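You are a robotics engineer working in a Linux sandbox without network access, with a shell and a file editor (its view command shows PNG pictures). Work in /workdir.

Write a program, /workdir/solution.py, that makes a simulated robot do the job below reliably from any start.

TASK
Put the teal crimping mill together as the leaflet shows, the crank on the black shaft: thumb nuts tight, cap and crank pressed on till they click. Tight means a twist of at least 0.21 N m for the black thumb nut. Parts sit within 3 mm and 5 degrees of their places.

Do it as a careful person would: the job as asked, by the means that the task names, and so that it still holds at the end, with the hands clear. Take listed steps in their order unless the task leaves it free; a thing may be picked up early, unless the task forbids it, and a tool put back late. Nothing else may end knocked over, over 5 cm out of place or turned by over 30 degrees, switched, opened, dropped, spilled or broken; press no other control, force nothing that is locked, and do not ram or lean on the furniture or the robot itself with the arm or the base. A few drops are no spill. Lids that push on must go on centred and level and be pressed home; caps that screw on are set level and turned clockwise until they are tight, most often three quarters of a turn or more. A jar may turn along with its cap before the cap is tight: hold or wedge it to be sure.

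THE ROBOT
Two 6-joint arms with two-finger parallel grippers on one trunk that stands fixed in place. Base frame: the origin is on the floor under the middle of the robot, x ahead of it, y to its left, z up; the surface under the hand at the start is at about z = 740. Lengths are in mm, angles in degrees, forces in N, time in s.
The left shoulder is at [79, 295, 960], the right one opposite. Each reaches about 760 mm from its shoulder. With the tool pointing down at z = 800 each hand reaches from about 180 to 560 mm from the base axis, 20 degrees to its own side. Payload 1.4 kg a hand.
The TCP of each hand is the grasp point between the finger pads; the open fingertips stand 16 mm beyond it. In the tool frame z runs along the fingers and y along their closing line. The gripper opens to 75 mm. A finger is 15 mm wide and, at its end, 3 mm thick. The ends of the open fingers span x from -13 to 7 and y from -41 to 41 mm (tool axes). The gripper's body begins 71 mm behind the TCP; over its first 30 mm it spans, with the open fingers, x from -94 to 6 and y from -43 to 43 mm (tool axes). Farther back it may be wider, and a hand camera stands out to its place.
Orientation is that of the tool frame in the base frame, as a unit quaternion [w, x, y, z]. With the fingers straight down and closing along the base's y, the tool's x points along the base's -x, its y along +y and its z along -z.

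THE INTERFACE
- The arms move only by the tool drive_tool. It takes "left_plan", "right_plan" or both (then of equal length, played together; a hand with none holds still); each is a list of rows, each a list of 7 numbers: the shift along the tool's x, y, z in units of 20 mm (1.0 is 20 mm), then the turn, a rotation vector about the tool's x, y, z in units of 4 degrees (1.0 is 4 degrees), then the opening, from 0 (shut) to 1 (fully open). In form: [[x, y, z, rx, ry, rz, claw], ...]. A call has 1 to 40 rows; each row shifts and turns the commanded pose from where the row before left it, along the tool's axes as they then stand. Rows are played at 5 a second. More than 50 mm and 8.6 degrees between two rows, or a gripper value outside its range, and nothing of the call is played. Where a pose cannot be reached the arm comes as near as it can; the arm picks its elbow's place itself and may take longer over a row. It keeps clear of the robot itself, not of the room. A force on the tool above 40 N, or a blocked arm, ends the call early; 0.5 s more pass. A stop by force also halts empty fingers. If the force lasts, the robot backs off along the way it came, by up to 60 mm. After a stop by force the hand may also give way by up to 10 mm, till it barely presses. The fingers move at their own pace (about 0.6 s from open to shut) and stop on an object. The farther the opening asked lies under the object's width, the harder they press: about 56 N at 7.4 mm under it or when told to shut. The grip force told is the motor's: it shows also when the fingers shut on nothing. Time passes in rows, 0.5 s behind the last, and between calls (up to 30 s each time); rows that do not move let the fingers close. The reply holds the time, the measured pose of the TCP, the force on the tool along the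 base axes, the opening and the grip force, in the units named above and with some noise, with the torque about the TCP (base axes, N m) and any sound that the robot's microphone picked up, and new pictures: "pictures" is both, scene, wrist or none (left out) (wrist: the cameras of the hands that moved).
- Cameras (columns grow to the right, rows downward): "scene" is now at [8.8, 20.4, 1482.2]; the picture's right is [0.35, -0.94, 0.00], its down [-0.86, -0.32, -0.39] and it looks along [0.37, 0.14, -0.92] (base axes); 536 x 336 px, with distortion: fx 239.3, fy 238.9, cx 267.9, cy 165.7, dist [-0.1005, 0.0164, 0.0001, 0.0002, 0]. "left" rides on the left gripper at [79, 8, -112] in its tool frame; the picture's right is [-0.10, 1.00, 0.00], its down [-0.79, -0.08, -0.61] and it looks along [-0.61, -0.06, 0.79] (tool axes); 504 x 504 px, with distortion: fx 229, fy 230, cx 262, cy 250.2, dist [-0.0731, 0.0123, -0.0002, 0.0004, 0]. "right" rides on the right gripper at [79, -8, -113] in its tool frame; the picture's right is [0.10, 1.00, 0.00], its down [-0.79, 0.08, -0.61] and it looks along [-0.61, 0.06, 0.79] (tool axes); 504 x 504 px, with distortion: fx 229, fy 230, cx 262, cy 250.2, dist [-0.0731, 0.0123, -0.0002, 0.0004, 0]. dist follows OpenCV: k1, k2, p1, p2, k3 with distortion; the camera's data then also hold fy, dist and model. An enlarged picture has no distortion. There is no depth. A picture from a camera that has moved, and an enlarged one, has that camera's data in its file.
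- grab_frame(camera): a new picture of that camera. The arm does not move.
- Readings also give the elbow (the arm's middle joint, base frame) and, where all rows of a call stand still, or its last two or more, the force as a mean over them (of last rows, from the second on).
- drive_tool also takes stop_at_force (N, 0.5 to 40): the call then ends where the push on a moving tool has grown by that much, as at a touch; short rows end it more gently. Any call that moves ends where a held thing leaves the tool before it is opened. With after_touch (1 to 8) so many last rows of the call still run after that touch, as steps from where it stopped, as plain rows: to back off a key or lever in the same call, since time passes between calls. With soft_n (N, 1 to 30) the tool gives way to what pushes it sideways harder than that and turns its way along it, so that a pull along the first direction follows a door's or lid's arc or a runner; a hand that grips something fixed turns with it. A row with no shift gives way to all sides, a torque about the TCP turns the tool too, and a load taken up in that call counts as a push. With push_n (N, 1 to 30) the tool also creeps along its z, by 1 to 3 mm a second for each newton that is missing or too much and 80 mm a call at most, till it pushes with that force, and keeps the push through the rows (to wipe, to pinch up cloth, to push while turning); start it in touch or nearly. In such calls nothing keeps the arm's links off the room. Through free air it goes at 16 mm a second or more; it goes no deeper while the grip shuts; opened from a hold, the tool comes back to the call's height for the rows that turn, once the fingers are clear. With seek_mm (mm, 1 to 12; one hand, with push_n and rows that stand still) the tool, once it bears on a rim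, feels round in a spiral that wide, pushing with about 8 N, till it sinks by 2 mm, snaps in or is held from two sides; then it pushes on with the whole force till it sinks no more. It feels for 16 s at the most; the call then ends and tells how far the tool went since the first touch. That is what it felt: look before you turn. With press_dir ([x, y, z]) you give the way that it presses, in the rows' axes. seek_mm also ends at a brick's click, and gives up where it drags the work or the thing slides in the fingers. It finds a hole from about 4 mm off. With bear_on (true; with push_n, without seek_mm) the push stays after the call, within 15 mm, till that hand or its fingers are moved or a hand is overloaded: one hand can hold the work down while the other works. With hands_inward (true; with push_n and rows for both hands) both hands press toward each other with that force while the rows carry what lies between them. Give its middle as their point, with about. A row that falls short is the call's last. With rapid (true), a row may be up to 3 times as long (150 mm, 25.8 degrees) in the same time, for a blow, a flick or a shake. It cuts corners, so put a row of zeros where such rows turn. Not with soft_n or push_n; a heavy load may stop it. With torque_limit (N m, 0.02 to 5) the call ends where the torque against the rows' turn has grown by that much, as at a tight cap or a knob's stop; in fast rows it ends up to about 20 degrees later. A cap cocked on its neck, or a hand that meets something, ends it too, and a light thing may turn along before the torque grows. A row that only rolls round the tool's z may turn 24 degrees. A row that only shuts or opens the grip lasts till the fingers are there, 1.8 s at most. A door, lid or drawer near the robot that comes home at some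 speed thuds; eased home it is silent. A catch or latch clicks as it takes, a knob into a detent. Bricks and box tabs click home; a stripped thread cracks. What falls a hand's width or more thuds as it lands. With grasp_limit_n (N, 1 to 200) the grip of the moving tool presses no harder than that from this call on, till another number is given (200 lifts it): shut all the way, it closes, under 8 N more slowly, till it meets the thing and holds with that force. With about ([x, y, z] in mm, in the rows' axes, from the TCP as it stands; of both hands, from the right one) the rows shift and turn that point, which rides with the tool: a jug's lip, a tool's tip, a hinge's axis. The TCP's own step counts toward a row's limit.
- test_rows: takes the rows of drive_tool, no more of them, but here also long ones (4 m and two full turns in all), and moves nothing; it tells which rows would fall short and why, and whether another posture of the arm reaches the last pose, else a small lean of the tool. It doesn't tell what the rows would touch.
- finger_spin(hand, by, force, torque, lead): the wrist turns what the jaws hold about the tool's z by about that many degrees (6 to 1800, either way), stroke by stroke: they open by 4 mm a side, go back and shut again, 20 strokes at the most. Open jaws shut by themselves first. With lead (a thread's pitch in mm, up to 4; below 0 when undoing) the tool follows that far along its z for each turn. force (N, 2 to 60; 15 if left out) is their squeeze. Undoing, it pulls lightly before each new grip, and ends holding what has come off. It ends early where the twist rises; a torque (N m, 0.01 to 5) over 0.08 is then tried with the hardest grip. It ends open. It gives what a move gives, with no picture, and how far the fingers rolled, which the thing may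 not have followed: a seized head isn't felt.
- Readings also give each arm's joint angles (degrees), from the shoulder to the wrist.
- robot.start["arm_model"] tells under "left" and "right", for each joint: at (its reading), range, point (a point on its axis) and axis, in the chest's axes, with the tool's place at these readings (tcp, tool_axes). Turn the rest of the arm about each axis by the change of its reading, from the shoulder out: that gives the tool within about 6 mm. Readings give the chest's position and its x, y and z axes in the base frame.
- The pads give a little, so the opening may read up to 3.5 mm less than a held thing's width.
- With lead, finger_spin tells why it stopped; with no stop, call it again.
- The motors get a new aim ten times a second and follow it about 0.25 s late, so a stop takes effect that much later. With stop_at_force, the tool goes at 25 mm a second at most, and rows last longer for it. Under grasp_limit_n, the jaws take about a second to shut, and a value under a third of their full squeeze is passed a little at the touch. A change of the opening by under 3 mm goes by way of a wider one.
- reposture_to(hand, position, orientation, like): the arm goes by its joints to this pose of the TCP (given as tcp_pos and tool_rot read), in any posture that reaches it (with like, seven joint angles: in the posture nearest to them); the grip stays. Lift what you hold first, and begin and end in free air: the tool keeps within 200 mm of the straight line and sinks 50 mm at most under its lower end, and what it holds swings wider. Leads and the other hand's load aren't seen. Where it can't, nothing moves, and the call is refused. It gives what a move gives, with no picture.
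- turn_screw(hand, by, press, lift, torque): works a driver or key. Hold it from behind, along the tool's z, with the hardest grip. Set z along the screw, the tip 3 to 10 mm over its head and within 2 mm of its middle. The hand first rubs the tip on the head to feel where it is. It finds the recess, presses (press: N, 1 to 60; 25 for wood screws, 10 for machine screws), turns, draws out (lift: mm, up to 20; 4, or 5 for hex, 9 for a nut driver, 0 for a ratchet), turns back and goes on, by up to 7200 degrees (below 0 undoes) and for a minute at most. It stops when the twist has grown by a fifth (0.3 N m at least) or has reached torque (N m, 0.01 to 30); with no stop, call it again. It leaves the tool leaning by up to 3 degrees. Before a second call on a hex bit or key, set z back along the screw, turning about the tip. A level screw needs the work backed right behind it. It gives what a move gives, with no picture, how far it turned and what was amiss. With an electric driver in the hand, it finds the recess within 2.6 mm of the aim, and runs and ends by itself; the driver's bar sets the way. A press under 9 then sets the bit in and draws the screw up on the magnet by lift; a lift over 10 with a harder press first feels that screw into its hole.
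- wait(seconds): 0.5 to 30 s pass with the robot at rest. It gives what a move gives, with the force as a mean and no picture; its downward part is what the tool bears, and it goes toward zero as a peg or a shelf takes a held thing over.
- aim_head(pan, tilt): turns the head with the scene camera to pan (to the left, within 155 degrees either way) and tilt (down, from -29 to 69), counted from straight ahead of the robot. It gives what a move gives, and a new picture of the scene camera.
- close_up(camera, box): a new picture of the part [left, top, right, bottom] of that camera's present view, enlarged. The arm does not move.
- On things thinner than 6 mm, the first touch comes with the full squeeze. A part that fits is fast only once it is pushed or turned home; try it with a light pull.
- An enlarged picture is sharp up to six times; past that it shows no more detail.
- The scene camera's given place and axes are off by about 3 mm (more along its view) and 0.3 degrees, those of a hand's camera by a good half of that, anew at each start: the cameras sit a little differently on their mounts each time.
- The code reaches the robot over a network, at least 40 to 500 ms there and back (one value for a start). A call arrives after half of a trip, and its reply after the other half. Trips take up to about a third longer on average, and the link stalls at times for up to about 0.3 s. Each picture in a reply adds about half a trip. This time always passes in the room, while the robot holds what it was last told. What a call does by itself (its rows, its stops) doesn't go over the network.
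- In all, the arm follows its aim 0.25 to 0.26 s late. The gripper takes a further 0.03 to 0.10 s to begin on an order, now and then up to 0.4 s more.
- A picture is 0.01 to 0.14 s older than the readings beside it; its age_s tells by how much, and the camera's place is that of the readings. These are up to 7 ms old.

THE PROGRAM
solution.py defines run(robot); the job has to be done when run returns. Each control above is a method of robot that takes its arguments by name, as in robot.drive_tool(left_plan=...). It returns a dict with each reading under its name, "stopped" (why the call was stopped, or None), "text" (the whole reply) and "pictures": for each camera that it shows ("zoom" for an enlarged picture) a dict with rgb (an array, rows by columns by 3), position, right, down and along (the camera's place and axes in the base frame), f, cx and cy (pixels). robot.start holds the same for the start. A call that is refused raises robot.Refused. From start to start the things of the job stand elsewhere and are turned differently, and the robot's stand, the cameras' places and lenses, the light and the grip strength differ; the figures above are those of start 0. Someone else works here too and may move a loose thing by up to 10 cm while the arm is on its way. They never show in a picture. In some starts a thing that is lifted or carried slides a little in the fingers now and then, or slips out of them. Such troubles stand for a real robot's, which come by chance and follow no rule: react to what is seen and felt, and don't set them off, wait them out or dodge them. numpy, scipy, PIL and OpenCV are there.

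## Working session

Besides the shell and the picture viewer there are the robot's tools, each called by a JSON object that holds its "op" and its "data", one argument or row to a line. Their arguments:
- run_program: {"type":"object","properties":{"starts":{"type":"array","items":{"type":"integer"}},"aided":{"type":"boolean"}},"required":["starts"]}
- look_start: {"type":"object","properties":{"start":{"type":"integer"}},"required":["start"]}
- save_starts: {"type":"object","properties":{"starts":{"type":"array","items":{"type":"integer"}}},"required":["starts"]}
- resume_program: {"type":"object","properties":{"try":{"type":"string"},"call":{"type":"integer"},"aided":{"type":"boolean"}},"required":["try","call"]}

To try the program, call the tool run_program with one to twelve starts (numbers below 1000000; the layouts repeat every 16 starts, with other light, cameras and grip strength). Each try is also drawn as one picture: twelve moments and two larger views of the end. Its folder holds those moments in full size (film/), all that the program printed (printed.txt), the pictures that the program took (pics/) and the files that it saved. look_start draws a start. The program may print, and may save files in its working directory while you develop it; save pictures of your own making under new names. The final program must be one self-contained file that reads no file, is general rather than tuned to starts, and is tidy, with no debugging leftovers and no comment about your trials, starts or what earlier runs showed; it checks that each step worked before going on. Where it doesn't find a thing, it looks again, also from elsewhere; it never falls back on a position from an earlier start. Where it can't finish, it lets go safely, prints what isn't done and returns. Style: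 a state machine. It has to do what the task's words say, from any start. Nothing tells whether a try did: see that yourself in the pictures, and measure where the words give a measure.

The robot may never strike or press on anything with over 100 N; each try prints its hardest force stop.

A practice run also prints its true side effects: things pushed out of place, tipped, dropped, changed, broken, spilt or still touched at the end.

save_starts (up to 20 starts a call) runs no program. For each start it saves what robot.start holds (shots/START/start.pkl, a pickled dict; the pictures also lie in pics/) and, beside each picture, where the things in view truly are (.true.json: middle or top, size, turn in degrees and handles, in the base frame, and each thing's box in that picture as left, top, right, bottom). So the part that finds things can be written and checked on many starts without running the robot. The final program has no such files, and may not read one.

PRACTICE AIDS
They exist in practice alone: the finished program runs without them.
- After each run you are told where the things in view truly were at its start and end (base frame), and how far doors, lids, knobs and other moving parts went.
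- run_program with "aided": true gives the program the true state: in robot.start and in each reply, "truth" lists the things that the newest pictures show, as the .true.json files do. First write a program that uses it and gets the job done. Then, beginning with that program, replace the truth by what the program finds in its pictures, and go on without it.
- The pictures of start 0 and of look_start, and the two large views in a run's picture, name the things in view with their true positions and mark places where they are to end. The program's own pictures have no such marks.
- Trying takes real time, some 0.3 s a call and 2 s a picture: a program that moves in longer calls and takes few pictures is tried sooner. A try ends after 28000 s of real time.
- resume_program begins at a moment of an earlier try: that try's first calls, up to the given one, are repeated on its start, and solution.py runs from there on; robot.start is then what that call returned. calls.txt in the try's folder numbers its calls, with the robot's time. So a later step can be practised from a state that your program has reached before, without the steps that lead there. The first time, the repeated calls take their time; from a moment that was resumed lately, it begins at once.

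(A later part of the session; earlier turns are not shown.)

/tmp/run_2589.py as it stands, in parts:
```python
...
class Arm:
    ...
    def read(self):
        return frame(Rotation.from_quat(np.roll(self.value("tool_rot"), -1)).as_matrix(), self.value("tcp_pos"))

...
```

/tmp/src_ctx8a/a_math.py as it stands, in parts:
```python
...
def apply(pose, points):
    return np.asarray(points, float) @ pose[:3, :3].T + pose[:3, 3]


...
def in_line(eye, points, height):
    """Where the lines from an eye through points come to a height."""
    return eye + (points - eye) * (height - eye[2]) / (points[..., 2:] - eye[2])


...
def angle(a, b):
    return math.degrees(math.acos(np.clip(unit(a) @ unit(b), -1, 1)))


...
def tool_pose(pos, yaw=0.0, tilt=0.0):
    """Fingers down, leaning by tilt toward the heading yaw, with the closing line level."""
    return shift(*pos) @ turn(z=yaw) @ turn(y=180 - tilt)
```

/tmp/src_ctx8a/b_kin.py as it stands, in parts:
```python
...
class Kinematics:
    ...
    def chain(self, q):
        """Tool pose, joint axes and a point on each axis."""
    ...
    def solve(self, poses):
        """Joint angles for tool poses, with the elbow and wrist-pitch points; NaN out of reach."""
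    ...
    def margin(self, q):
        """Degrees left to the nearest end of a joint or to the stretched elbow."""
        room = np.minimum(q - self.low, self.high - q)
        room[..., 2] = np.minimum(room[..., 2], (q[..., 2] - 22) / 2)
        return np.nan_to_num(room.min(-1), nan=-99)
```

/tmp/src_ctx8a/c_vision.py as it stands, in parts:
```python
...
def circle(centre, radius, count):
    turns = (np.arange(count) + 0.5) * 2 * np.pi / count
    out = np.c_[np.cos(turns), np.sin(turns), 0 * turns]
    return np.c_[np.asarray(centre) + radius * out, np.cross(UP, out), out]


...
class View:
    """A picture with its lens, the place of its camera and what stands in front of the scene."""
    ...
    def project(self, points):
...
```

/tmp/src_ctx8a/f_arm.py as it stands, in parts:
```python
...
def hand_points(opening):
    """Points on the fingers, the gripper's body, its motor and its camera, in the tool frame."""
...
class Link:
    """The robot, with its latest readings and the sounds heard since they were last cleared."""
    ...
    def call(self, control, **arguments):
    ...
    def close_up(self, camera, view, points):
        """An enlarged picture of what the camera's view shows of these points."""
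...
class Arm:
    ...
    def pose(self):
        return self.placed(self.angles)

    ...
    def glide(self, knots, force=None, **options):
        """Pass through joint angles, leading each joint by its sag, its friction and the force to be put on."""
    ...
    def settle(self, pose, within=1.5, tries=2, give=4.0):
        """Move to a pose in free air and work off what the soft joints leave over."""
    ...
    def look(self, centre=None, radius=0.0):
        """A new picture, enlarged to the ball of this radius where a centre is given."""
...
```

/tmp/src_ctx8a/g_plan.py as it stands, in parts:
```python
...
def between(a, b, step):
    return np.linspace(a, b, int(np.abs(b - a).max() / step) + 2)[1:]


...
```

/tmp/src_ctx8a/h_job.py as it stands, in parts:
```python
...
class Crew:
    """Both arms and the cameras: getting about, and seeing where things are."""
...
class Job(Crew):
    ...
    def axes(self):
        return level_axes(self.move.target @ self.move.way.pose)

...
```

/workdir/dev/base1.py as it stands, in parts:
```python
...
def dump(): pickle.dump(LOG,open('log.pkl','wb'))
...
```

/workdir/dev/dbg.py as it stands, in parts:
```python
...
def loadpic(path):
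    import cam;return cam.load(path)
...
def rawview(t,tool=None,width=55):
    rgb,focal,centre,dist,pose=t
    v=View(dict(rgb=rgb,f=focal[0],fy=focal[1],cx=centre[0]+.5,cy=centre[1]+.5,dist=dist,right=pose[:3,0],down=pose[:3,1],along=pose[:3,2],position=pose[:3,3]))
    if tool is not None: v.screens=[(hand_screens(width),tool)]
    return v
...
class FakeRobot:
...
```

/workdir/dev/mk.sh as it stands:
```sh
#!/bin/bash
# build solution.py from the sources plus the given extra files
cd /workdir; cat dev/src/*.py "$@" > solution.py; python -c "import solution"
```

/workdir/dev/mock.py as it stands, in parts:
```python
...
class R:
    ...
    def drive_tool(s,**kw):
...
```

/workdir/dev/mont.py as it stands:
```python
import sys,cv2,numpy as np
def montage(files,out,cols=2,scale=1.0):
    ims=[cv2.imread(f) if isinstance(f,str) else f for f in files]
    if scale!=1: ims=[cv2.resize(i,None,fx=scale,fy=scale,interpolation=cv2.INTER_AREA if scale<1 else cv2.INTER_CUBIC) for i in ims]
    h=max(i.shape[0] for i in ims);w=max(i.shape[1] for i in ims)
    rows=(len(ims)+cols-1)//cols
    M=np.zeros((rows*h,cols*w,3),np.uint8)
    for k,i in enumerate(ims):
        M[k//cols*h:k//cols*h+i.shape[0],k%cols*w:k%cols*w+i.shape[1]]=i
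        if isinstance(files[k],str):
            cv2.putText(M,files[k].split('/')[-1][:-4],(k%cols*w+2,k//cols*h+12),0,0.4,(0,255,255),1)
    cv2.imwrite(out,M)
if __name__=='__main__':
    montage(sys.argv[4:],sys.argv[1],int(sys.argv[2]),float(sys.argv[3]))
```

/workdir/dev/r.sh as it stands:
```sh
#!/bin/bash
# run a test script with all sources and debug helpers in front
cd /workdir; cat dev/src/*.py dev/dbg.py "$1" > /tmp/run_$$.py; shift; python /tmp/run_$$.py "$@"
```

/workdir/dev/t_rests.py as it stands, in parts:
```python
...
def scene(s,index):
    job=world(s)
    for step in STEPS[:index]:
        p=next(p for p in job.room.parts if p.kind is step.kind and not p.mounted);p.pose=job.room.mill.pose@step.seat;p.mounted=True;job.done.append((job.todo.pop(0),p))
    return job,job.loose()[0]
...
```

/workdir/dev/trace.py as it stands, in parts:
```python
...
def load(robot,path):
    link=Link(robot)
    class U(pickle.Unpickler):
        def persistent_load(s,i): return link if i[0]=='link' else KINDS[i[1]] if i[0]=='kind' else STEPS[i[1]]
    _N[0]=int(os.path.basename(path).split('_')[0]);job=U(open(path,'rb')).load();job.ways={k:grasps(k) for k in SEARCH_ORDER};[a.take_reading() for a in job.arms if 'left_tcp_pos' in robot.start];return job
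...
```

{"op": "resume_program", "data": {
  "try": "033_start7",
  "call": 198,
  "aided": true
}}

```text
start 7: the program ran to its end; ended at 454 s after 5 calls; force stops 0; side effects: none; picture: runs/034_start7/film.png
truly, at the start (base frame, mm): brass bush middle [460.0, 100.0, 749.0], turned 116.0 degrees; silver shafted roller middle [267.0, 37.0, 754.0], turned -170.0 degrees; nylon gear middle [509.0, -62.0, 748.0], turned -54.0 degrees; brass bush middle [249.0, 198.0, 749.0], turned -69.0 degrees; black shafted roller middle [410.0, 241.0, 808.0], turned -68.0 degrees; nylon gear middle [306.0, -205.0, 748.0], turned -17.0 degrees; bridge bar middle [477.0, -234.0, 762.0], turned -81.0 degrees; black thumb nut middle [206.0, -7.0, 748.0], turned 47.0 degrees; black thumb nut middle [447.0, -51.0, 748.0], turned -40.0 degrees; red shaft cap middle [332.0, -121.0, 746.0], turned -114.0 degrees; red crank middle [249.0, -85.0, 749.0], turned 48.0 degrees; parts board middle [451.0, -238.0, 752.0], turned -81.0 degrees; roller block middle [423.0, 208.0, 753.0], turned -68.0 degrees; pink crepe daisy middle [363.0, 410.0, 781.0], turned -90.0 degrees; large petal middle [254.0, -460.0, 767.0], turned 0.0 degrees; large petal middle [384.0, -460.0, 767.0], turned 0.0 degrees
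truly, at the end (base frame, mm): brass bush middle [412.0, 100.0, 750.0], turned 5.0 degrees; silver shafted roller middle [267.0, 37.0, 754.0], turned -170.0 degrees; nylon gear middle [509.0, -62.0, 748.0], turned -54.0 degrees; black shafted roller middle [421.0, 235.0, 808.0], turned -65.0 degrees; nylon gear middle [306.0, -205.0, 748.0], turned -17.0 degrees; bridge bar middle [477.0, -234.0, 762.0], turned -81.0 degrees; black thumb nut middle [206.0, -7.0, 748.0], turned 47.0 degrees; black thumb nut middle [447.0, -51.0, 748.0], turned -40.0 degrees; red shaft cap middle [332.0, -121.0, 746.0], turned -114.0 degrees; red crank middle [249.0, -85.0, 749.0], turned 48.0 degrees; roller block middle [436.0, 204.0, 753.0], turned -65.0 degrees; large petal middle [254.0, -530.0, 767.0], turned 0.0 degrees; large petal middle [254.0, -600.0, 767.0], turned 0.0 degrees; large petal middle [254.0, -460.0, 767.0], turned 0.0 degrees; name plate middle [248.0, 465.0, 769.0], turned -90.0 degrees; slotted block middle [248.0, 465.0, 749.0], turned -90.0 degrees
t: 450.5
left_tcp_pos: [274.6, 207.5, 764.0]
left_tool_rot: [-0.186, 0.495, 0.841, 0.112]
left_wrist_force: [-1.3, 0.1, 1.4]
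left_moment: [-0.03, -0.01, 0.01]
left_width: 0.0
left_gripper_force: 39.0
left_joint angles: [35.2, 41.5, 0.0, 112.5, 48.8, 100.8, -23.5]
left_elbow: [219.2, 185.9, 1158.5]
right_tcp_pos: [209.0, -534.0, 1019.3]
right_tool_rot: [0.152, 0.471, 0.865, -0.083]
right_wrist_force: [0.7, -0.4, 0.4]
right_moment: [-0.01, -0.02, 0.02]
right_width: 75.1
right_gripper_force: 0.0
right_joint angles: [-57.5, -7.1, 0.0, 102.2, 64.9, 89.9, -0.4]
right_elbow: [53.1, -287.8, 1223.4]
left joints allow a turn about the tool's z of: [90.0, -150.0]
the left forearm leant on something, up to 7 N
chest position: [0.1, 0.0, 960.0]
chest axes: [[1.0, 0.0, 0.0], [0.0, 1.0, 0.0], [0.0, 0.0, 1.0]]
head pan, tilt: [0.1, 60.0]
_wrist_force: [-0.8, 0.9, 1.6]
left_mean force: [-0.6, 0.71, 1.68]
left_moment: [-0.02, 0.03, 0.03]
left_width: 0.0
left_gripper_force: 39.1
left_joint angles: [35.2, 41.5, 0.0, 112.5, 48.8, 100.8, -23.6]
left_elbow: [219.2, 185.9, 1158.5]
right_tcp_pos: [209.0, -534.0, 1019.3]
right_tool_rot: [0.152, 0.471, 0.865, -0.083]
right_wrist_force: [0.6, 0.3, 1.1]
right_mean force: [0.2, -0.02, -0.08]
right_moment: [-0.01, 0.01, 0.01]
right_width: 75.1
right_gripper_force: 0.1
right_joint angles: [-57.5, -7.1, 0.0, 102.2, 64.9, 89.9, -0.4]
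right_elbow: [53.1, -287.8, 1223.4]
chest position: [0.1, 0.0, 960.0]
chest axes: [[1.0, 0.0, 0.0], [0.0, 1.0, 0.0], [0.0, 0.0, 1.0]]
head pan, tilt: [0.1, 60.0]
```

View /workdir/runs/034_start7/film.png

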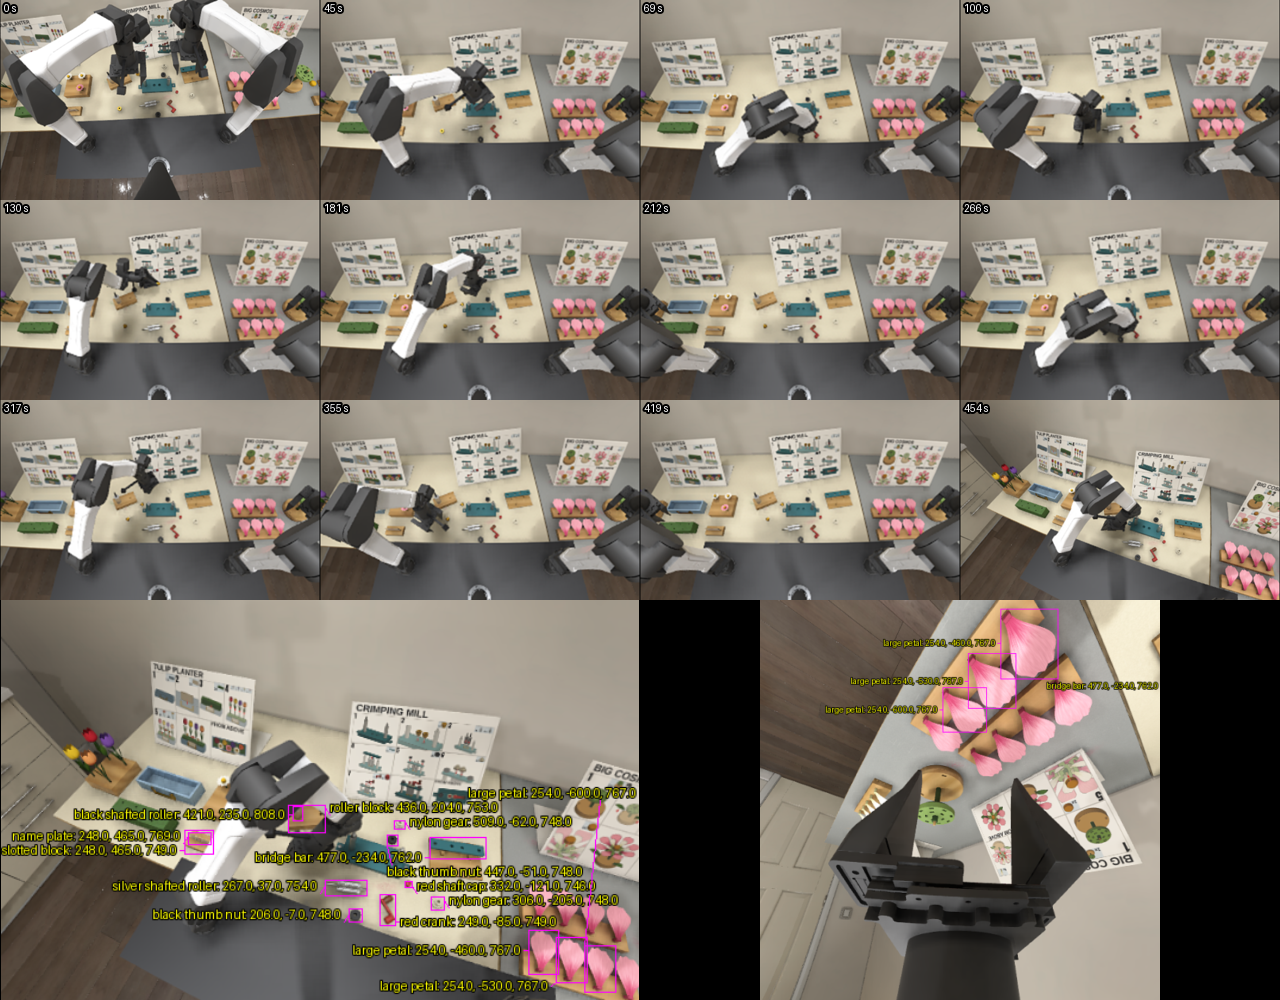

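```bash
cd /workdir; ls runs/034_start7/pics | tail
```

```text
230_scene.json
230_scene.png
231_zoom.json
231_zoom.png
232_left.json
232_left.png
233_right.json
233_right.png
```

```bash
cd /workdir; python dev/mont.py /tmp/m.png 2 1.4 runs/034_start7/pics/231_zoom.png runs/034_start7/pics/232_left.png
```

```text
(no output)
```

View /tmp/m.png

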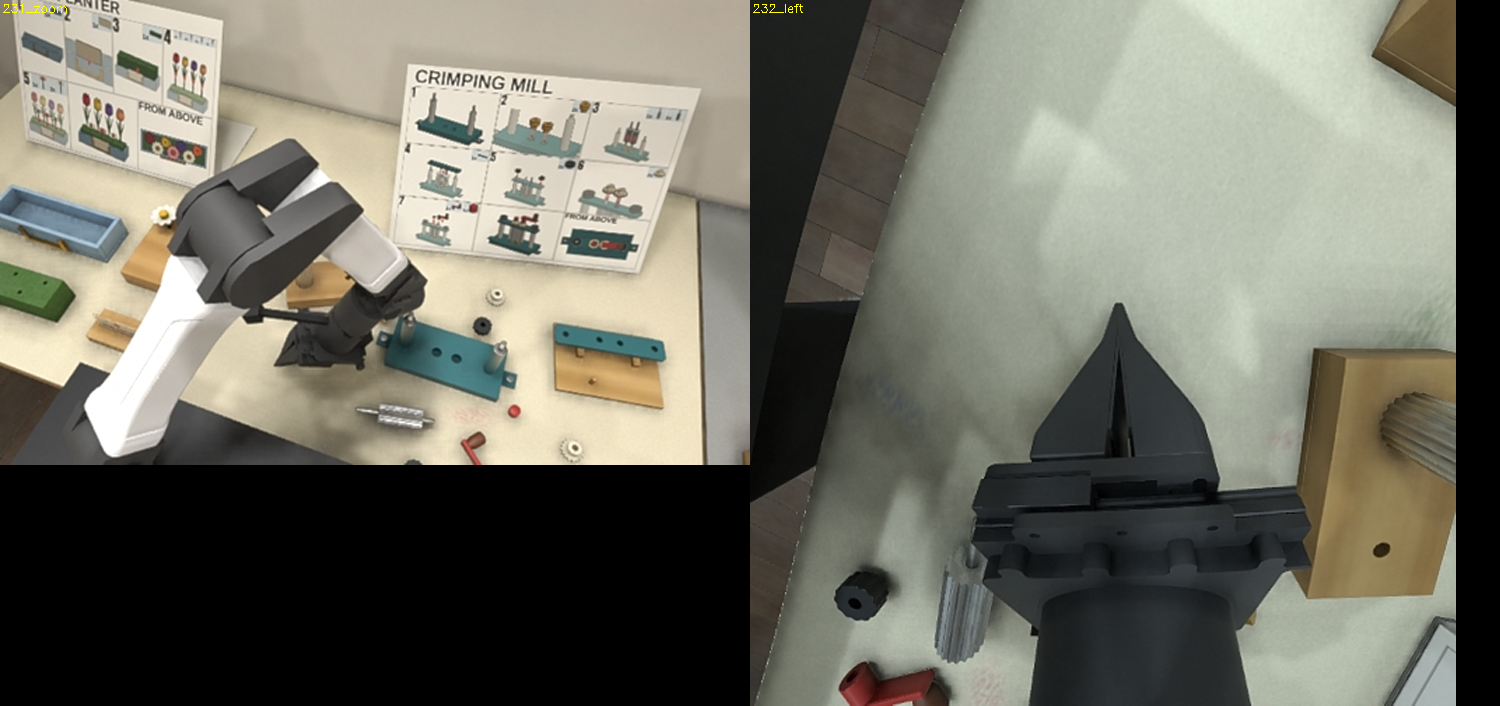

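```bash
cd /workdir; cat > solution.py <<'E'
import numpy as np
from scipy.spatial.transform import Rotation as R
def run(robot):
    r=robot.start
    def go(d,tag,n=3):
        nonlocal r
        q=r['left_tool_rot'];M=R.from_quat([*q[1:],q[0]]).as_matrix()
        row=[*(M.T@np.array(d,float)/20/n),0,0,0,0]
        r=robot.drive_tool(left_plan=[row]*n)
        m=[l[-22:] for l in r['text'].split('\n') if 'leant' in l]
        r=robot.drive_tool(left_plan=[[0]*7]*2)
        print(tag,r['left_tcp_pos'],r['left_wrist_force'],m,[l[-22:] for l in r['text'].split('\n') if 'leant' in l])
    go((0,0,0),'still')
    for k in range(4): go((0,0,8),'up')
    for k in range(4): go((0,0,-8),'down')
    for k in range(3): go((-8,0,0),'x-')
    for k in range(3): go((8,0,0),'x+')
    for k in range(3): go((0,8,0),'y+')
E
```

```text
(no output)
```

{"op": "resume_program", "data": {
  "try": "033_start7",
  "call": 198
}}

```text
start 7: the program ran to its end; ended at 491 s after 36 calls; force stops 0; side effects: none; picture: runs/035_start7/film.png
truly, at the start (base frame, mm): brass bush middle [460.0, 100.0, 749.0], turned 116.0 degrees; silver shafted roller middle [267.0, 37.0, 754.0], turned -170.0 degrees; nylon gear middle [509.0, -62.0, 748.0], turned -54.0 degrees; brass bush middle [249.0, 198.0, 749.0], turned -69.0 degrees; black shafted roller middle [410.0, 241.0, 808.0], turned -68.0 degrees; nylon gear middle [306.0, -205.0, 748.0], turned -17.0 degrees; bridge bar middle [477.0, -234.0, 762.0], turned -81.0 degrees; black thumb nut middle [206.0, -7.0, 748.0], turned 47.0 degrees; black thumb nut middle [447.0, -51.0, 748.0], turned -40.0 degrees; red shaft cap middle [332.0, -121.0, 746.0], turned -114.0 degrees; red crank middle [249.0,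 -85.0, 749.0], turned 48.0 degrees; parts board middle [451.0, -238.0, 752.0], turned -81.0 degrees; roller block middle [423.0, 208.0, 753.0], turned -68.0 degrees; pink crepe daisy middle [363.0, 410.0, 781.0], turned -90.0 degrees; large petal middle [254.0, -460.0, 767.0], turned 0.0 degrees; large petal middle [384.0, -460.0, 767.0], turned 0.0 degrees
truly, at the end (base frame, mm): silver shafted roller middle [267.0, 37.0, 754.0], turned -170.0 degrees; nylon gear middle [509.0, -62.0, 748.0], turned -54.0 degrees; black shafted roller middle [421.0, 235.0, 808.0], turned -65.0 degrees; nylon gear middle [306.0, -205.0, 748.0], turned -17.0 degrees; bridge bar middle [477.0, -234.0, 762.0], turned -81.0 degrees; black thumb nut middle [206.0, -7.0, 748.0], turned 47.0 degrees; black thumb nut middle [447.0, -51.0, 748.0], turned -40.0 degrees; red crank middle [249.0, -85.0, 749.0], turned 48.0 degrees; roller block middle [436.0, 204.0, 753.0], turned -65.0 degrees; name plate middle [248.0, 465.0, 769.0], turned -90.0 degrees; slotted block middle [248.0, 465.0, 749.0], turned -90.0 degrees; large petal middle [254.0, -530.0, 767.0], turned 0.0 degrees; stem block middle [398.0, 450.0, 757.0], turned -90.0 degrees; large petal middle [254.0, -600.0, 767.0], turned 0.0 degrees; large petal middle [254.0, -460.0, 767.0], turned 0.0 degrees; petal drying bar middle [223.0, -565.0, 750.0], turned -90.0 degrees
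still [274.7, 207.5, 764.0] [-0.7, 0.3, 0.8] [] []
up [274.7, 207.7, 764.5] [0.1, 0.5, -0.1] [] []
up [269.6, 210.9, 773.1] [0.4, -1.1, -0.7] [] []
up [269.0, 211.3, 779.9] [0.2, -0.1, -1.1] [] []
up [268.6, 211.4, 788.1] [0.4, -0.1, -0.5] [] []
down [269.9, 210.7, 784.3] [0.4, -0.5, -0.5] [] []
down [269.8, 210.7, 776.3] [0.1, -0.1, 0.5] [] []
down [271.5, 209.8, 769.7] [-0.3, 0.9, 0.5] [] []
down [273.8, 208.9, 761.8] [-0.6, 0.4, 0.7] ['n something, up to 8 N'] []
x- [274.8, 206.8, 757.1] [1.7, 0.3, 0.3] ['n something, up to 7 N'] ['n something, up to 5 N']
x- [272.7, 205.3, 753.9] [3.3, 0.0, 0.1] ['n something, up to 9 N'] ['n something, up to 9 N']
x- [268.7, 205.3, 753.3] [3.3, 1.0, -0.3] [' something, up to 11 N'] [' something, up to 10 N']
x+ [267.5, 207.7, 757.2] [1.2, 2.4, 1.1] ['n something, up to 9 N'] ['n something, up to 6 N']
x+ [267.4, 210.8, 760.6] [1.1, 1.6, 0.7] ['n something, up to 9 N'] ['n something, up to 4 N']
x+ [270.3, 211.6, 759.9] [1.0, 1.0, -0.3] ['n something, up to 6 N'] []
y+ [270.2, 216.1, 758.3] [0.9, -0.4, -0.1] [] []
y+ [267.1, 225.5, 757.7] [0.5, -0.6, -0.3] [] []
y+ [267.8, 233.8, 758.2] [-0.1, -0.7, -1.2] [] []
```

```bash
cd /workdir; cat > /tmp/e.py <<'E'

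import pickle
def say(*a): pass
def run(robot):
    c=Crew(robot);L,R=c.arms;out=[]
    def mv(arm,pose):
        q=arm.solve(pose[None])[0][0];arm.glide(between(arm.angles,q,3));arm.settle(pose,3,give=50)
    mv(R,tool_pose((230,-330,1050),-10,10))
    mv(L,tool_pose((380,300,930),0,0))
    best=None
    for yaw in range(0,360,10):
        for tilt in range(30,130,10):
            p=tool_pose((400,20,1080),yaw,tilt);q=R.solve(p[None])[0]
            cam=p@R.lens_pose;a=angle(cam[:3,2],np.array((420,300,1120))-cam[:3,3])
            if R.kin.margin(q)[0]>5 and (best is None or a<best[0]): best=(a,p)
    print(best[0]);mv(R,best[1])
    for k in range(2):
        v=R.look(np.array((420,300,1100.)),150);out.append((v.rgb,v.focal,v.centre,v.dist,v.pose,L.read.copy(),L.angles))
        pic=c.link.call('aim_head',pan=35,tilt=35)['pictures']['scene'];v=View(pic)
        z=View(c.link.close_up('scene',v,np.array((420,300,1080.))+150*np.r_[np.eye(3),-np.eye(3)]));out.append((z.rgb,z.focal,z.centre,z.dist,z.pose,L.read.copy(),L.angles))
        if k==0: mv(L,tool_pose((380,300,930),70,0))
    c.link.call('aim_head',pan=0,tilt=45)
    pickle.dump(out,open('log.pkl','wb'))
E
dev/mk.sh /tmp/e.py
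```

```text
(no output)
```

{"op": "run_program", "data": {
  "starts": [5]
}}

```text
start 5: the program ran to its end; ended at 20 s after 11 calls; force stops 0; side effects: none; picture: runs/036_start5/film.png
truly, at the start (base frame, mm): brass bush middle [563.0, 157.0, 749.0], turned -81.0 degrees; silver shafted roller middle [361.0, 64.0, 754.0], turned -107.0 degrees; nylon gear middle [615.0, 91.0, 748.0], turned -6.0 degrees; brass bush middle [579.0, 404.0, 749.0], turned -40.0 degrees; black shafted roller middle [487.0, 290.0, 808.0], turned -58.0 degrees; nylon gear middle [387.0, 167.0, 748.0], turned 36.0 degrees; bridge bar middle [492.0, -149.0, 762.0], turned -79.0 degrees; black thumb nut middle [342.0, -2.0, 748.0], turned -5.0 degrees; black thumb nut middle [574.0, -48.0, 748.0], turned 118.0 degrees; red shaft cap middle [378.0, 118.0, 746.0], turned 86.0 degrees; red crank middle [330.0, -70.0, 749.0], turned -124.0 degrees; parts board middle [466.0, -154.0, 752.0], turned -79.0 degrees; roller block middle [506.0, 260.0, 753.0], turned -58.0 degrees; large petal middle [354.0, -360.0, 767.0], turned 0.0 degrees; large petal middle [354.0, -430.0, 767.0], turned 0.0 degrees; large petal middle [484.0, -360.0, 767.0], turned 0.0 degrees
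truly, at the end (base frame, mm): brass bush middle [563.0, 157.0, 749.0], turned -81.0 degrees; silver shafted roller middle [361.0, 64.0, 754.0], turned -107.0 degrees; nylon gear middle [615.0, 91.0, 748.0], turned -6.0 degrees; brass bush middle [579.0, 404.0, 749.0], turned -40.0 degrees; black shafted roller middle [487.0, 290.0, 808.0], turned -58.0 degrees; nylon gear middle [387.0, 167.0, 748.0], turned 36.0 degrees; bridge bar middle [492.0, -149.0, 762.0], turned -79.0 degrees; black thumb nut middle [342.0, -2.0, 748.0], turned -5.0 degrees; black thumb nut middle [574.0, -48.0, 748.0], turned 118.0 degrees; red shaft cap middle [378.0, 118.0, 746.0], turned 86.0 degrees; red crank middle [330.0, -70.0, 749.0], turned -124.0 degrees; roller block middle [506.0, 260.0, 753.0], turned -58.0 degrees; pink crepe daisy middle [463.0, 510.0, 781.0], turned -90.0 degrees; white crepe daisy middle [538.0, 510.0, 781.0], turned -90.0 degrees; name plate middle [348.0, 565.0, 769.0], turned -90.0 degrees; slotted block middle [348.0, 565.0, 749.0], turned -90.0 degrees
1.5435263554415113
```

```bash
cd /workdir; cat > /tmp/t3.py <<'E'
out=pickle.load(open('/workdir/runs/036_start5/log.pkl','rb'))
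arm=Arm(Link(FakeRobot(5)),'left');ims=[]
for t in out:
    v=rawview(t[:5]);read,q=t[5:];tool,axes,pts=arm.kin.chain(q)
    _,el,kn=arm.kin.solve(read[None]);el,kn=el[0],kn[0]
    yawp=apply(read,arm.kin.wrist);n=axes[4]*np.sign(axes[4]@(1,0,0))
    im=cv2.resize(np.clip(v.rgb[:,:,::-1],0,255).astype(np.uint8),None,fx=1.5,fy=1.5)
    def dot(p,c,r=3):
        for u in v.project(np.atleast_2d(p)): cv2.circle(im,tuple(np.int32((u+.5)*1.5)),r,c,-1)
    dot(apply(read,hand_points(75)),(0,255,255),2);dot(kn,(0,0,255),5);dot(yawp,(255,0,0),5)
    for k in range(20,101,20): dot(yawp+k*n,(0,255,0))
    print(kn,yawp,n);ims.append(im)
H=max(i.shape[0] for i in ims);W=max(i.shape[1] for i in ims)
ims=[np.pad(i,((0,H-i.shape[0]),(0,W-i.shape[1]),(0,0))) for i in ims]
cv2.imwrite('/tmp/m.png',np.vstack([np.hstack(ims[:2]),np.hstack(ims[2:])]))
E
dev/r.sh /tmp/t3.py
```

```text
[ 424.39  298.96 1170.24] [ 424.39  298.96 1096.27] [ 1. -0. -0.]
[ 424.39  298.96 1170.24] [ 424.39  298.96 1096.27] [ 1. -0. -0.]
[ 393.48  342.15 1170.71] [ 393.94  342.21 1096.73] [0.99 0.13 0.01]
[ 393.48  342.15 1170.71] [ 393.94  342.21 1096.73] [0.99 0.13 0.01]
```

View /tmp/m.png

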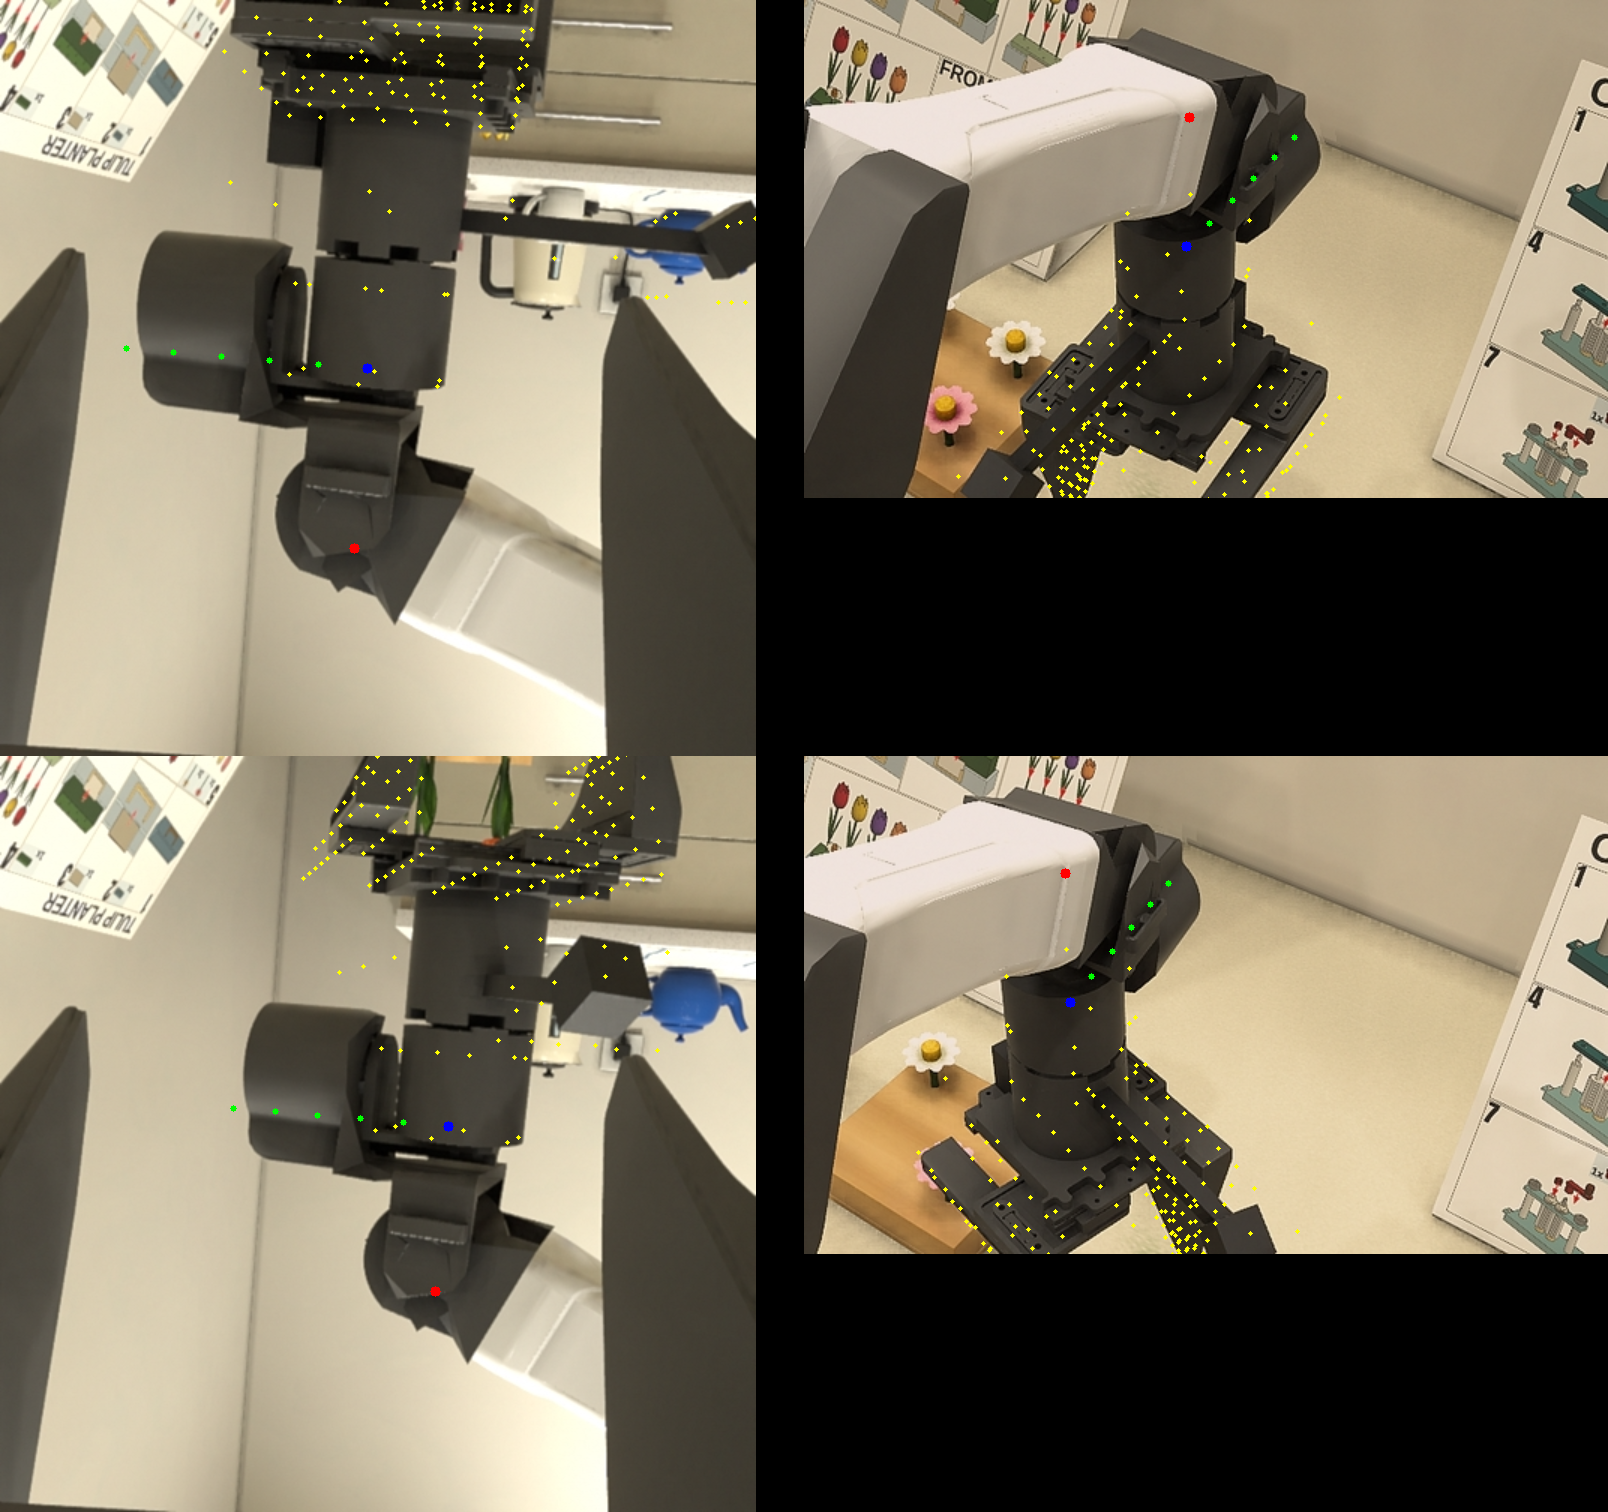

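```bash
cd /workdir; ls runs/036_start5/pics | tail -3; python - <<'E'
import cv2,glob
f=sorted(glob.glob('/workdir/runs/036_start5/pics/*scene.png'))[-1]
im=cv2.imread(f);cv2.imwrite('/tmp/m.png',cv2.resize(im,None,fx=3,fy=3,interpolation=cv2.INTER_CUBIC))
E
cat dev/src/e_survey.py
```

```text
012_zoom.png
013_scene.json
013_scene.png
# ------------------------------------------------------------------ survey

WORK_AREA = np.array([[x, y, BENCH] for x in (150, 690) for y in (-480, 480)])
BENCH_COLOUR = np.array([190.0, 182.0, 155.0])
ALIKE, NEAR_ALIKE, PLAINLY_ALIKE = 0.27, 0.22, 0.43


def stitch(tiles):
    """One large picture from enlarged pictures of the same view."""
    focal = min(tile["f"] for tile in tiles)
    spans = np.array([(np.array([[1, 1], tile["rgb"].shape[1::-1]]) - 1 - [tile["cx"], tile["cy"]]) * focal / tile["f"]
                      for tile in tiles])
    low = spans[:, 0].min(0) + 14
    width, height = (spans[:, 1].max(0) - 14 - low).astype(int)
    rgb = np.zeros((height, width, 3), np.uint8)
    for tile, span in zip(tiles, spans):
        warp = np.c_[np.eye(2) * focal / tile["f"], span[0] - low]
        cv2.warpAffine(tile["rgb"], warp, (width, height), rgb, cv2.INTER_LINEAR, cv2.BORDER_TRANSPARENT)
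    return {**tiles[0], "rgb": rgb, "f": focal, "cx": -low[0], "cy": -low[1]}


def disc(radius):
    return cv2.getStructuringElement(cv2.MORPH_ELLIPSE, (2 * radius + 1, 2 * radius + 1))


def likeness(view, kind, fit, others):
    """How much the picture looks like this kind of part at the fitted pose, from 0 to 1."""
    outline, still = Outline(view, kind.solids, fit.pose, others), np.zeros((1, 6))
    if outline.count < 25:
        return 0.0
    edges = outline.scores(view, still, max(1.5, 0.5 * np.median(outline.scale)))[0]
    return math.sqrt(fit.support * edges) * (0.4 + 0.6 * filled(view, kind.solids, fit.pose, still)[0])


def best_fit(view, kind, guesses, priors, others, keep=3, tries=300):
    """The best fit among guesses of a part's pose, as its likeness, the fit and the index of the guess.

    The most promising guesses are fitted, and at least one for each way of lying.
    """
    random, ranked, fits = np.random.default_rng(1), [], []
    for index, (pose, prior) in enumerate(zip(guesses, priors)):
        outline = Outline(view, kind.solids, pose, others)
        if outline.count >= 12:
            steps = random.standard_normal((tries, prior.shape[1])) @ prior.T
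            reach = max(1.5, (1 + kind.radius / 15) * np.median(outline.scale))
            scores = outline.scores(view, steps, reach) + 0.6 * filled(view, kind.solids, pose, steps)
            ranked.append((scores.max(), nudged(pose, steps[scores.argmax()]), index))
    for _, pose, index in sorted(ranked, key=lambda entry: -entry[0]):
        if len(fits) < keep or all(angle(guesses[index][2, :3], guesses[other][2, :3]) > 10 for _, _, other in fits):
            fit = align([view], kind.solids, pose, priors[index] * 0.5, others, 2 * tries)
            fits.append((likeness(view, kind, fit, others), fit, index))
    return max(fits, key=lambda entry: entry[0], default=(0.0, None, None))


def set_down(kind, pose, rest, eye):
    """The pose levelled like a resting one and slid along the line of sight to its height."""
    level = turn(z=rotvec(pose @ inverse(rest))[2]) @ rest
    middle = in_line(eye, apply(pose, kind.middle), apply(rest, kind.middle)[2])
    return shift(*(middle - apply(level, kind.middle))) @ level


class Survey:
    """The bench as a camera sees it from above: where the parts are, what is free and what else stands there."""

    def __init__(self, view, room):
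        self.view, self.room = view, room
        middle = view.rgb[view.size[1] // 5:-view.size[1] // 5, view.size[0] // 4:-view.size[0] // 4].reshape(-1, 3)
        view.rgb *= BENCH_COLOUR / np.median(middle[middle[:, 0] >= np.percentile(middle[:, 0], 20)], 0)
        self.rgb = rgb = cv2.GaussianBlur(view.rgb, (0, 0), 1.2)
        edges = sum(contrast(np.roll(rgb, 2, axis), np.roll(rgb, -2, axis)) ** 2 for axis in (0, 1)) ** 0.5
        self.edges = edges
        shade = rgb.sum(-1) / BENCH_COLOUR.sum()
        tint = np.linalg.norm(rgb / (shade[..., None] + 0.01) - BENCH_COLOUR, axis=-1)
        plain = cv2.morphologyEx(np.uint8((edges < 0.3) & (tint < 22) & (shade > 0.4)), cv2.MORPH_OPEN, disc(5))
        _, labels, stats, _ = cv2.connectedComponentsWithStats(plain, connectivity=4)
        self.bare = view.bare = np.float32(labels == 1 + stats[1:, cv2.CC_STAT_AREA].argmax())
        dark = np.uint8((shade < 0.6) & (labels == 0) & (paint_map(rgb, "teal") < 0.9))
        _, bands = cv2.connectedComponents(cv2.morphologyEx(dark, cv2.MORPH_OPEN, np.ones((9, 201))))
        view.masked = cv2.dilate(np.uint8(np.isin(bands, bands[-1]) & (bands > 0)), disc(2)) > 0
        if view.screens:
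            spots = self.ground(np.argwhere(np.ones(shade.shape))[:, ::-1])
            view.masked |= hidden(view.screens, spots, view.eye).reshape(shade.shape)

    def ground(self, pixels):
        """The points of the bench that lie behind pixels."""
        view = self.view
        rays = np.c_[(pixels - view.centre) / view.focal, np.ones(len(pixels))]
        return in_line(view.eye, apply(view.pose, rays), BENCH)

    def covered(self, bodies, border):
        """The pixels that show any of the bodies."""
        mask = np.zeros(self.bare.shape, np.uint8)
        for solids, pose in bodies:
            for solid in solids:
                points = solid.edges(apply(inverse(pose), self.view.eye))[:, :3]
                if len(points):
                    cv2.fillConvexPoly(mask, cv2.convexHull(np.int32(self.view.project(apply(pose, points)))), 1)
        return cv2.dilate(mask, disc(border)) > 0

    def plates(self, bodies):
        """The pixels that show the free middle of the base and the bridge bar, where a small part may come to lie."""
        tops = self.covered([(solids[:1], pose) for solids, pose in bodies if solids[0].paint == "teal"], 0)
        fittings = [([solid for solid in solids if solid.paint != "teal" or isinstance(solid, Bore)], pose)
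                    for solids, pose in bodies]
        return (cv2.erode(np.uint8(tops), disc(4)) > 0) & ~self.covered(fittings, 3)

    def seeds(self, kind, others, allowed, count):
        """Pixels in the middle of patches of the part's paint."""
        evidence = paint_map(self.rgb, kind.paint) * (1 - self.bare) * allowed
        if kind.paint == "grey":
            evidence = evidence * self.edges * (1 - paint_map(self.rgb, "wood"))
        evidence = np.float32(evidence * ~self.view.masked)
        blobs = cv2.GaussianBlur(evidence, (0, 0), 0.9 * kind.radius)
        blobs -= cv2.GaussianBlur(evidence, (0, 0), 2.2 * kind.radius)
        rows, columns = np.nonzero((blobs >= cv2.dilate(blobs, np.ones((15, 15)))) & (blobs > 0.01))
        inland = cv2.distanceTransform(np.uint8((self.bare == 0) & ~self.covered(others, 0)), cv2.DIST_L2, 3)
        order = np.argsort(-(blobs / (1 + (inland / (15 + 1.5 * kind.radius)) ** 4))[rows, columns])[:count]
        return np.c_[columns, rows][order]

    def stands_free(self, kind, pose, others):
        """Loose parts lie on the open bench; a match in the midst of other things counts for less."""
        whole = 0.3 + 0.7 * self.view.shows(apply(pose, kind.points)).mean()
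        if kind in (MILL, BRIDGE, BLACK):
            return whole
        ring = self.covered([(kind.solids, pose)], 22) & ~self.covered([(kind.solids, pose), *others], 9)
        ring &= ~self.view.masked
        inside = self.rgb[self.covered([(kind.solids, pose)], 1)]
        gaudy = paint_map(inside, "brass").sum() / (1 + len(inside)) if kind.paint == "grey" else 0
        free = 0.6 + 0.4 * ramp((50 + self.bare[ring].sum()) / (50 + ring.sum()), 0.25, 0.7)
        return whole * free * ramp(gaudy, 0.15, 0.02)

    def confirms(self, part):
        """Whether the part still lies where it is believed to be."""
        others = self.room.bodies(part)
        fit = align([self.view], part.kind.solids, part.pose, spread(3, 3, 1, 0.5, 0.5, 2), others, 600)
        moved = np.linalg.norm(apply(fit.pose, part.kind.middle) - part.middle)
        return moved < 8 and likeness(self.view, part.kind, fit, others) > ALIKE

    def find(self, kind, skip=(), fallen=False):
        """Fits of this kind of part, the best first, as (score, pose); the parts to skip are not in the way."""
        found, others, eye = [], self.room.bodies(*skip), self.view.eye
        rests = kind.rests if fallen else kind.laid_out
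        seeds = self.seeds(kind, others, ~self.covered(others, 3), 3 if kind.paint == "teal" else 6)
        if fallen and kind.paint != "teal":
            seeds = np.vstack([seeds, self.seeds(kind, others, self.plates(others), 2)])
        prior = spread(9, 9, 2, 0.5, 0.5, 7) if kind.radius > 15 else spread(3.5, 3.5, 1, 0.5, 0.5, 7)
        if kind is CRANK:
            prior = spread(8, 8, 5, 3, 3, 8)
        for spot in self.ground(seeds):
            guesses = self.room.resting_poses(kind, rests, eye, spot, skip)
            score, fit, index = best_fit(self.view, kind, guesses, [prior] * len(guesses), others)
            if fit:
                pose = set_down(kind, fit.pose, guesses[index], eye)
                found.append((score * self.stands_free(kind, fit.pose, others), pose))
        return sorted(found, key=lambda entry: -entry[0])
```

View /tmp/m.png

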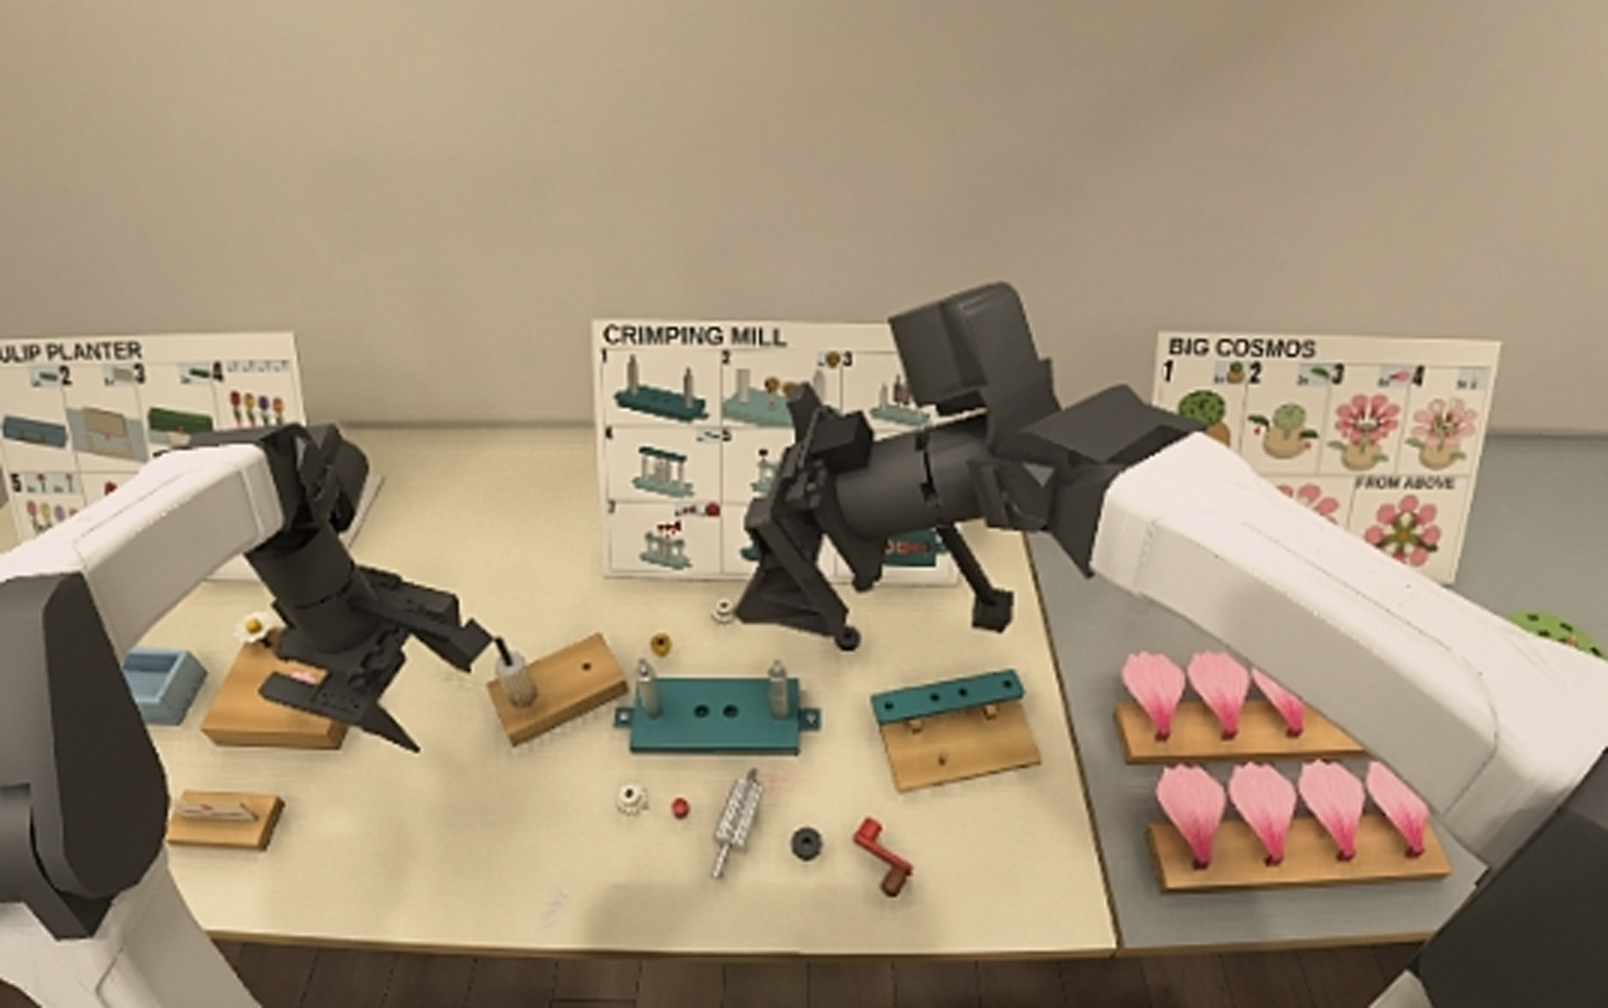

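```bash
cd /workdir; cat > /tmp/t4.py <<'E'
pic=loadpic('/workdir/runs/036_start5/pics/013_scene.json');v=View(pic)
K=np.array([[v.focal[0],0,v.centre[0]],[0,v.focal[1],v.centre[1]],[0,0,1]])
def ray(u):
    r=cv2.undistortPoints(np.array([[(np.array(u)+.5)/3-.5]],float),K,np.array(v.dist,float))[0,0];return v.pose[:3,:3]@np.r_[r,1]
for b,t in (((603,581),(592,320)),((1455,582),(1501,342)),((957,586),None)):
    p=in_line(v.eye,v.eye+ray(b),BENCH)
    print('bottom',p, 'top',None if t is None else v.eye+ray(t)*(p[1]-v.eye[1])/ray(t)[1])
for u in ((900,953),(500,428)): print(in_line(v.eye,v.eye+ray(u),BENCH))
E
dev/r.sh /tmp/t4.py
```

```text
bottom [664.1  238.01 740.  ] top [835.03 238.01 991.03]
bottom [ 656.59 -810.36  740.  ] top [ 805.86 -810.36  996.05]
bottom [ 657.43 -179.72  740.  ] top None
[252.67 -82.34 740.  ]
[944.93 435.85 740.  ]
```

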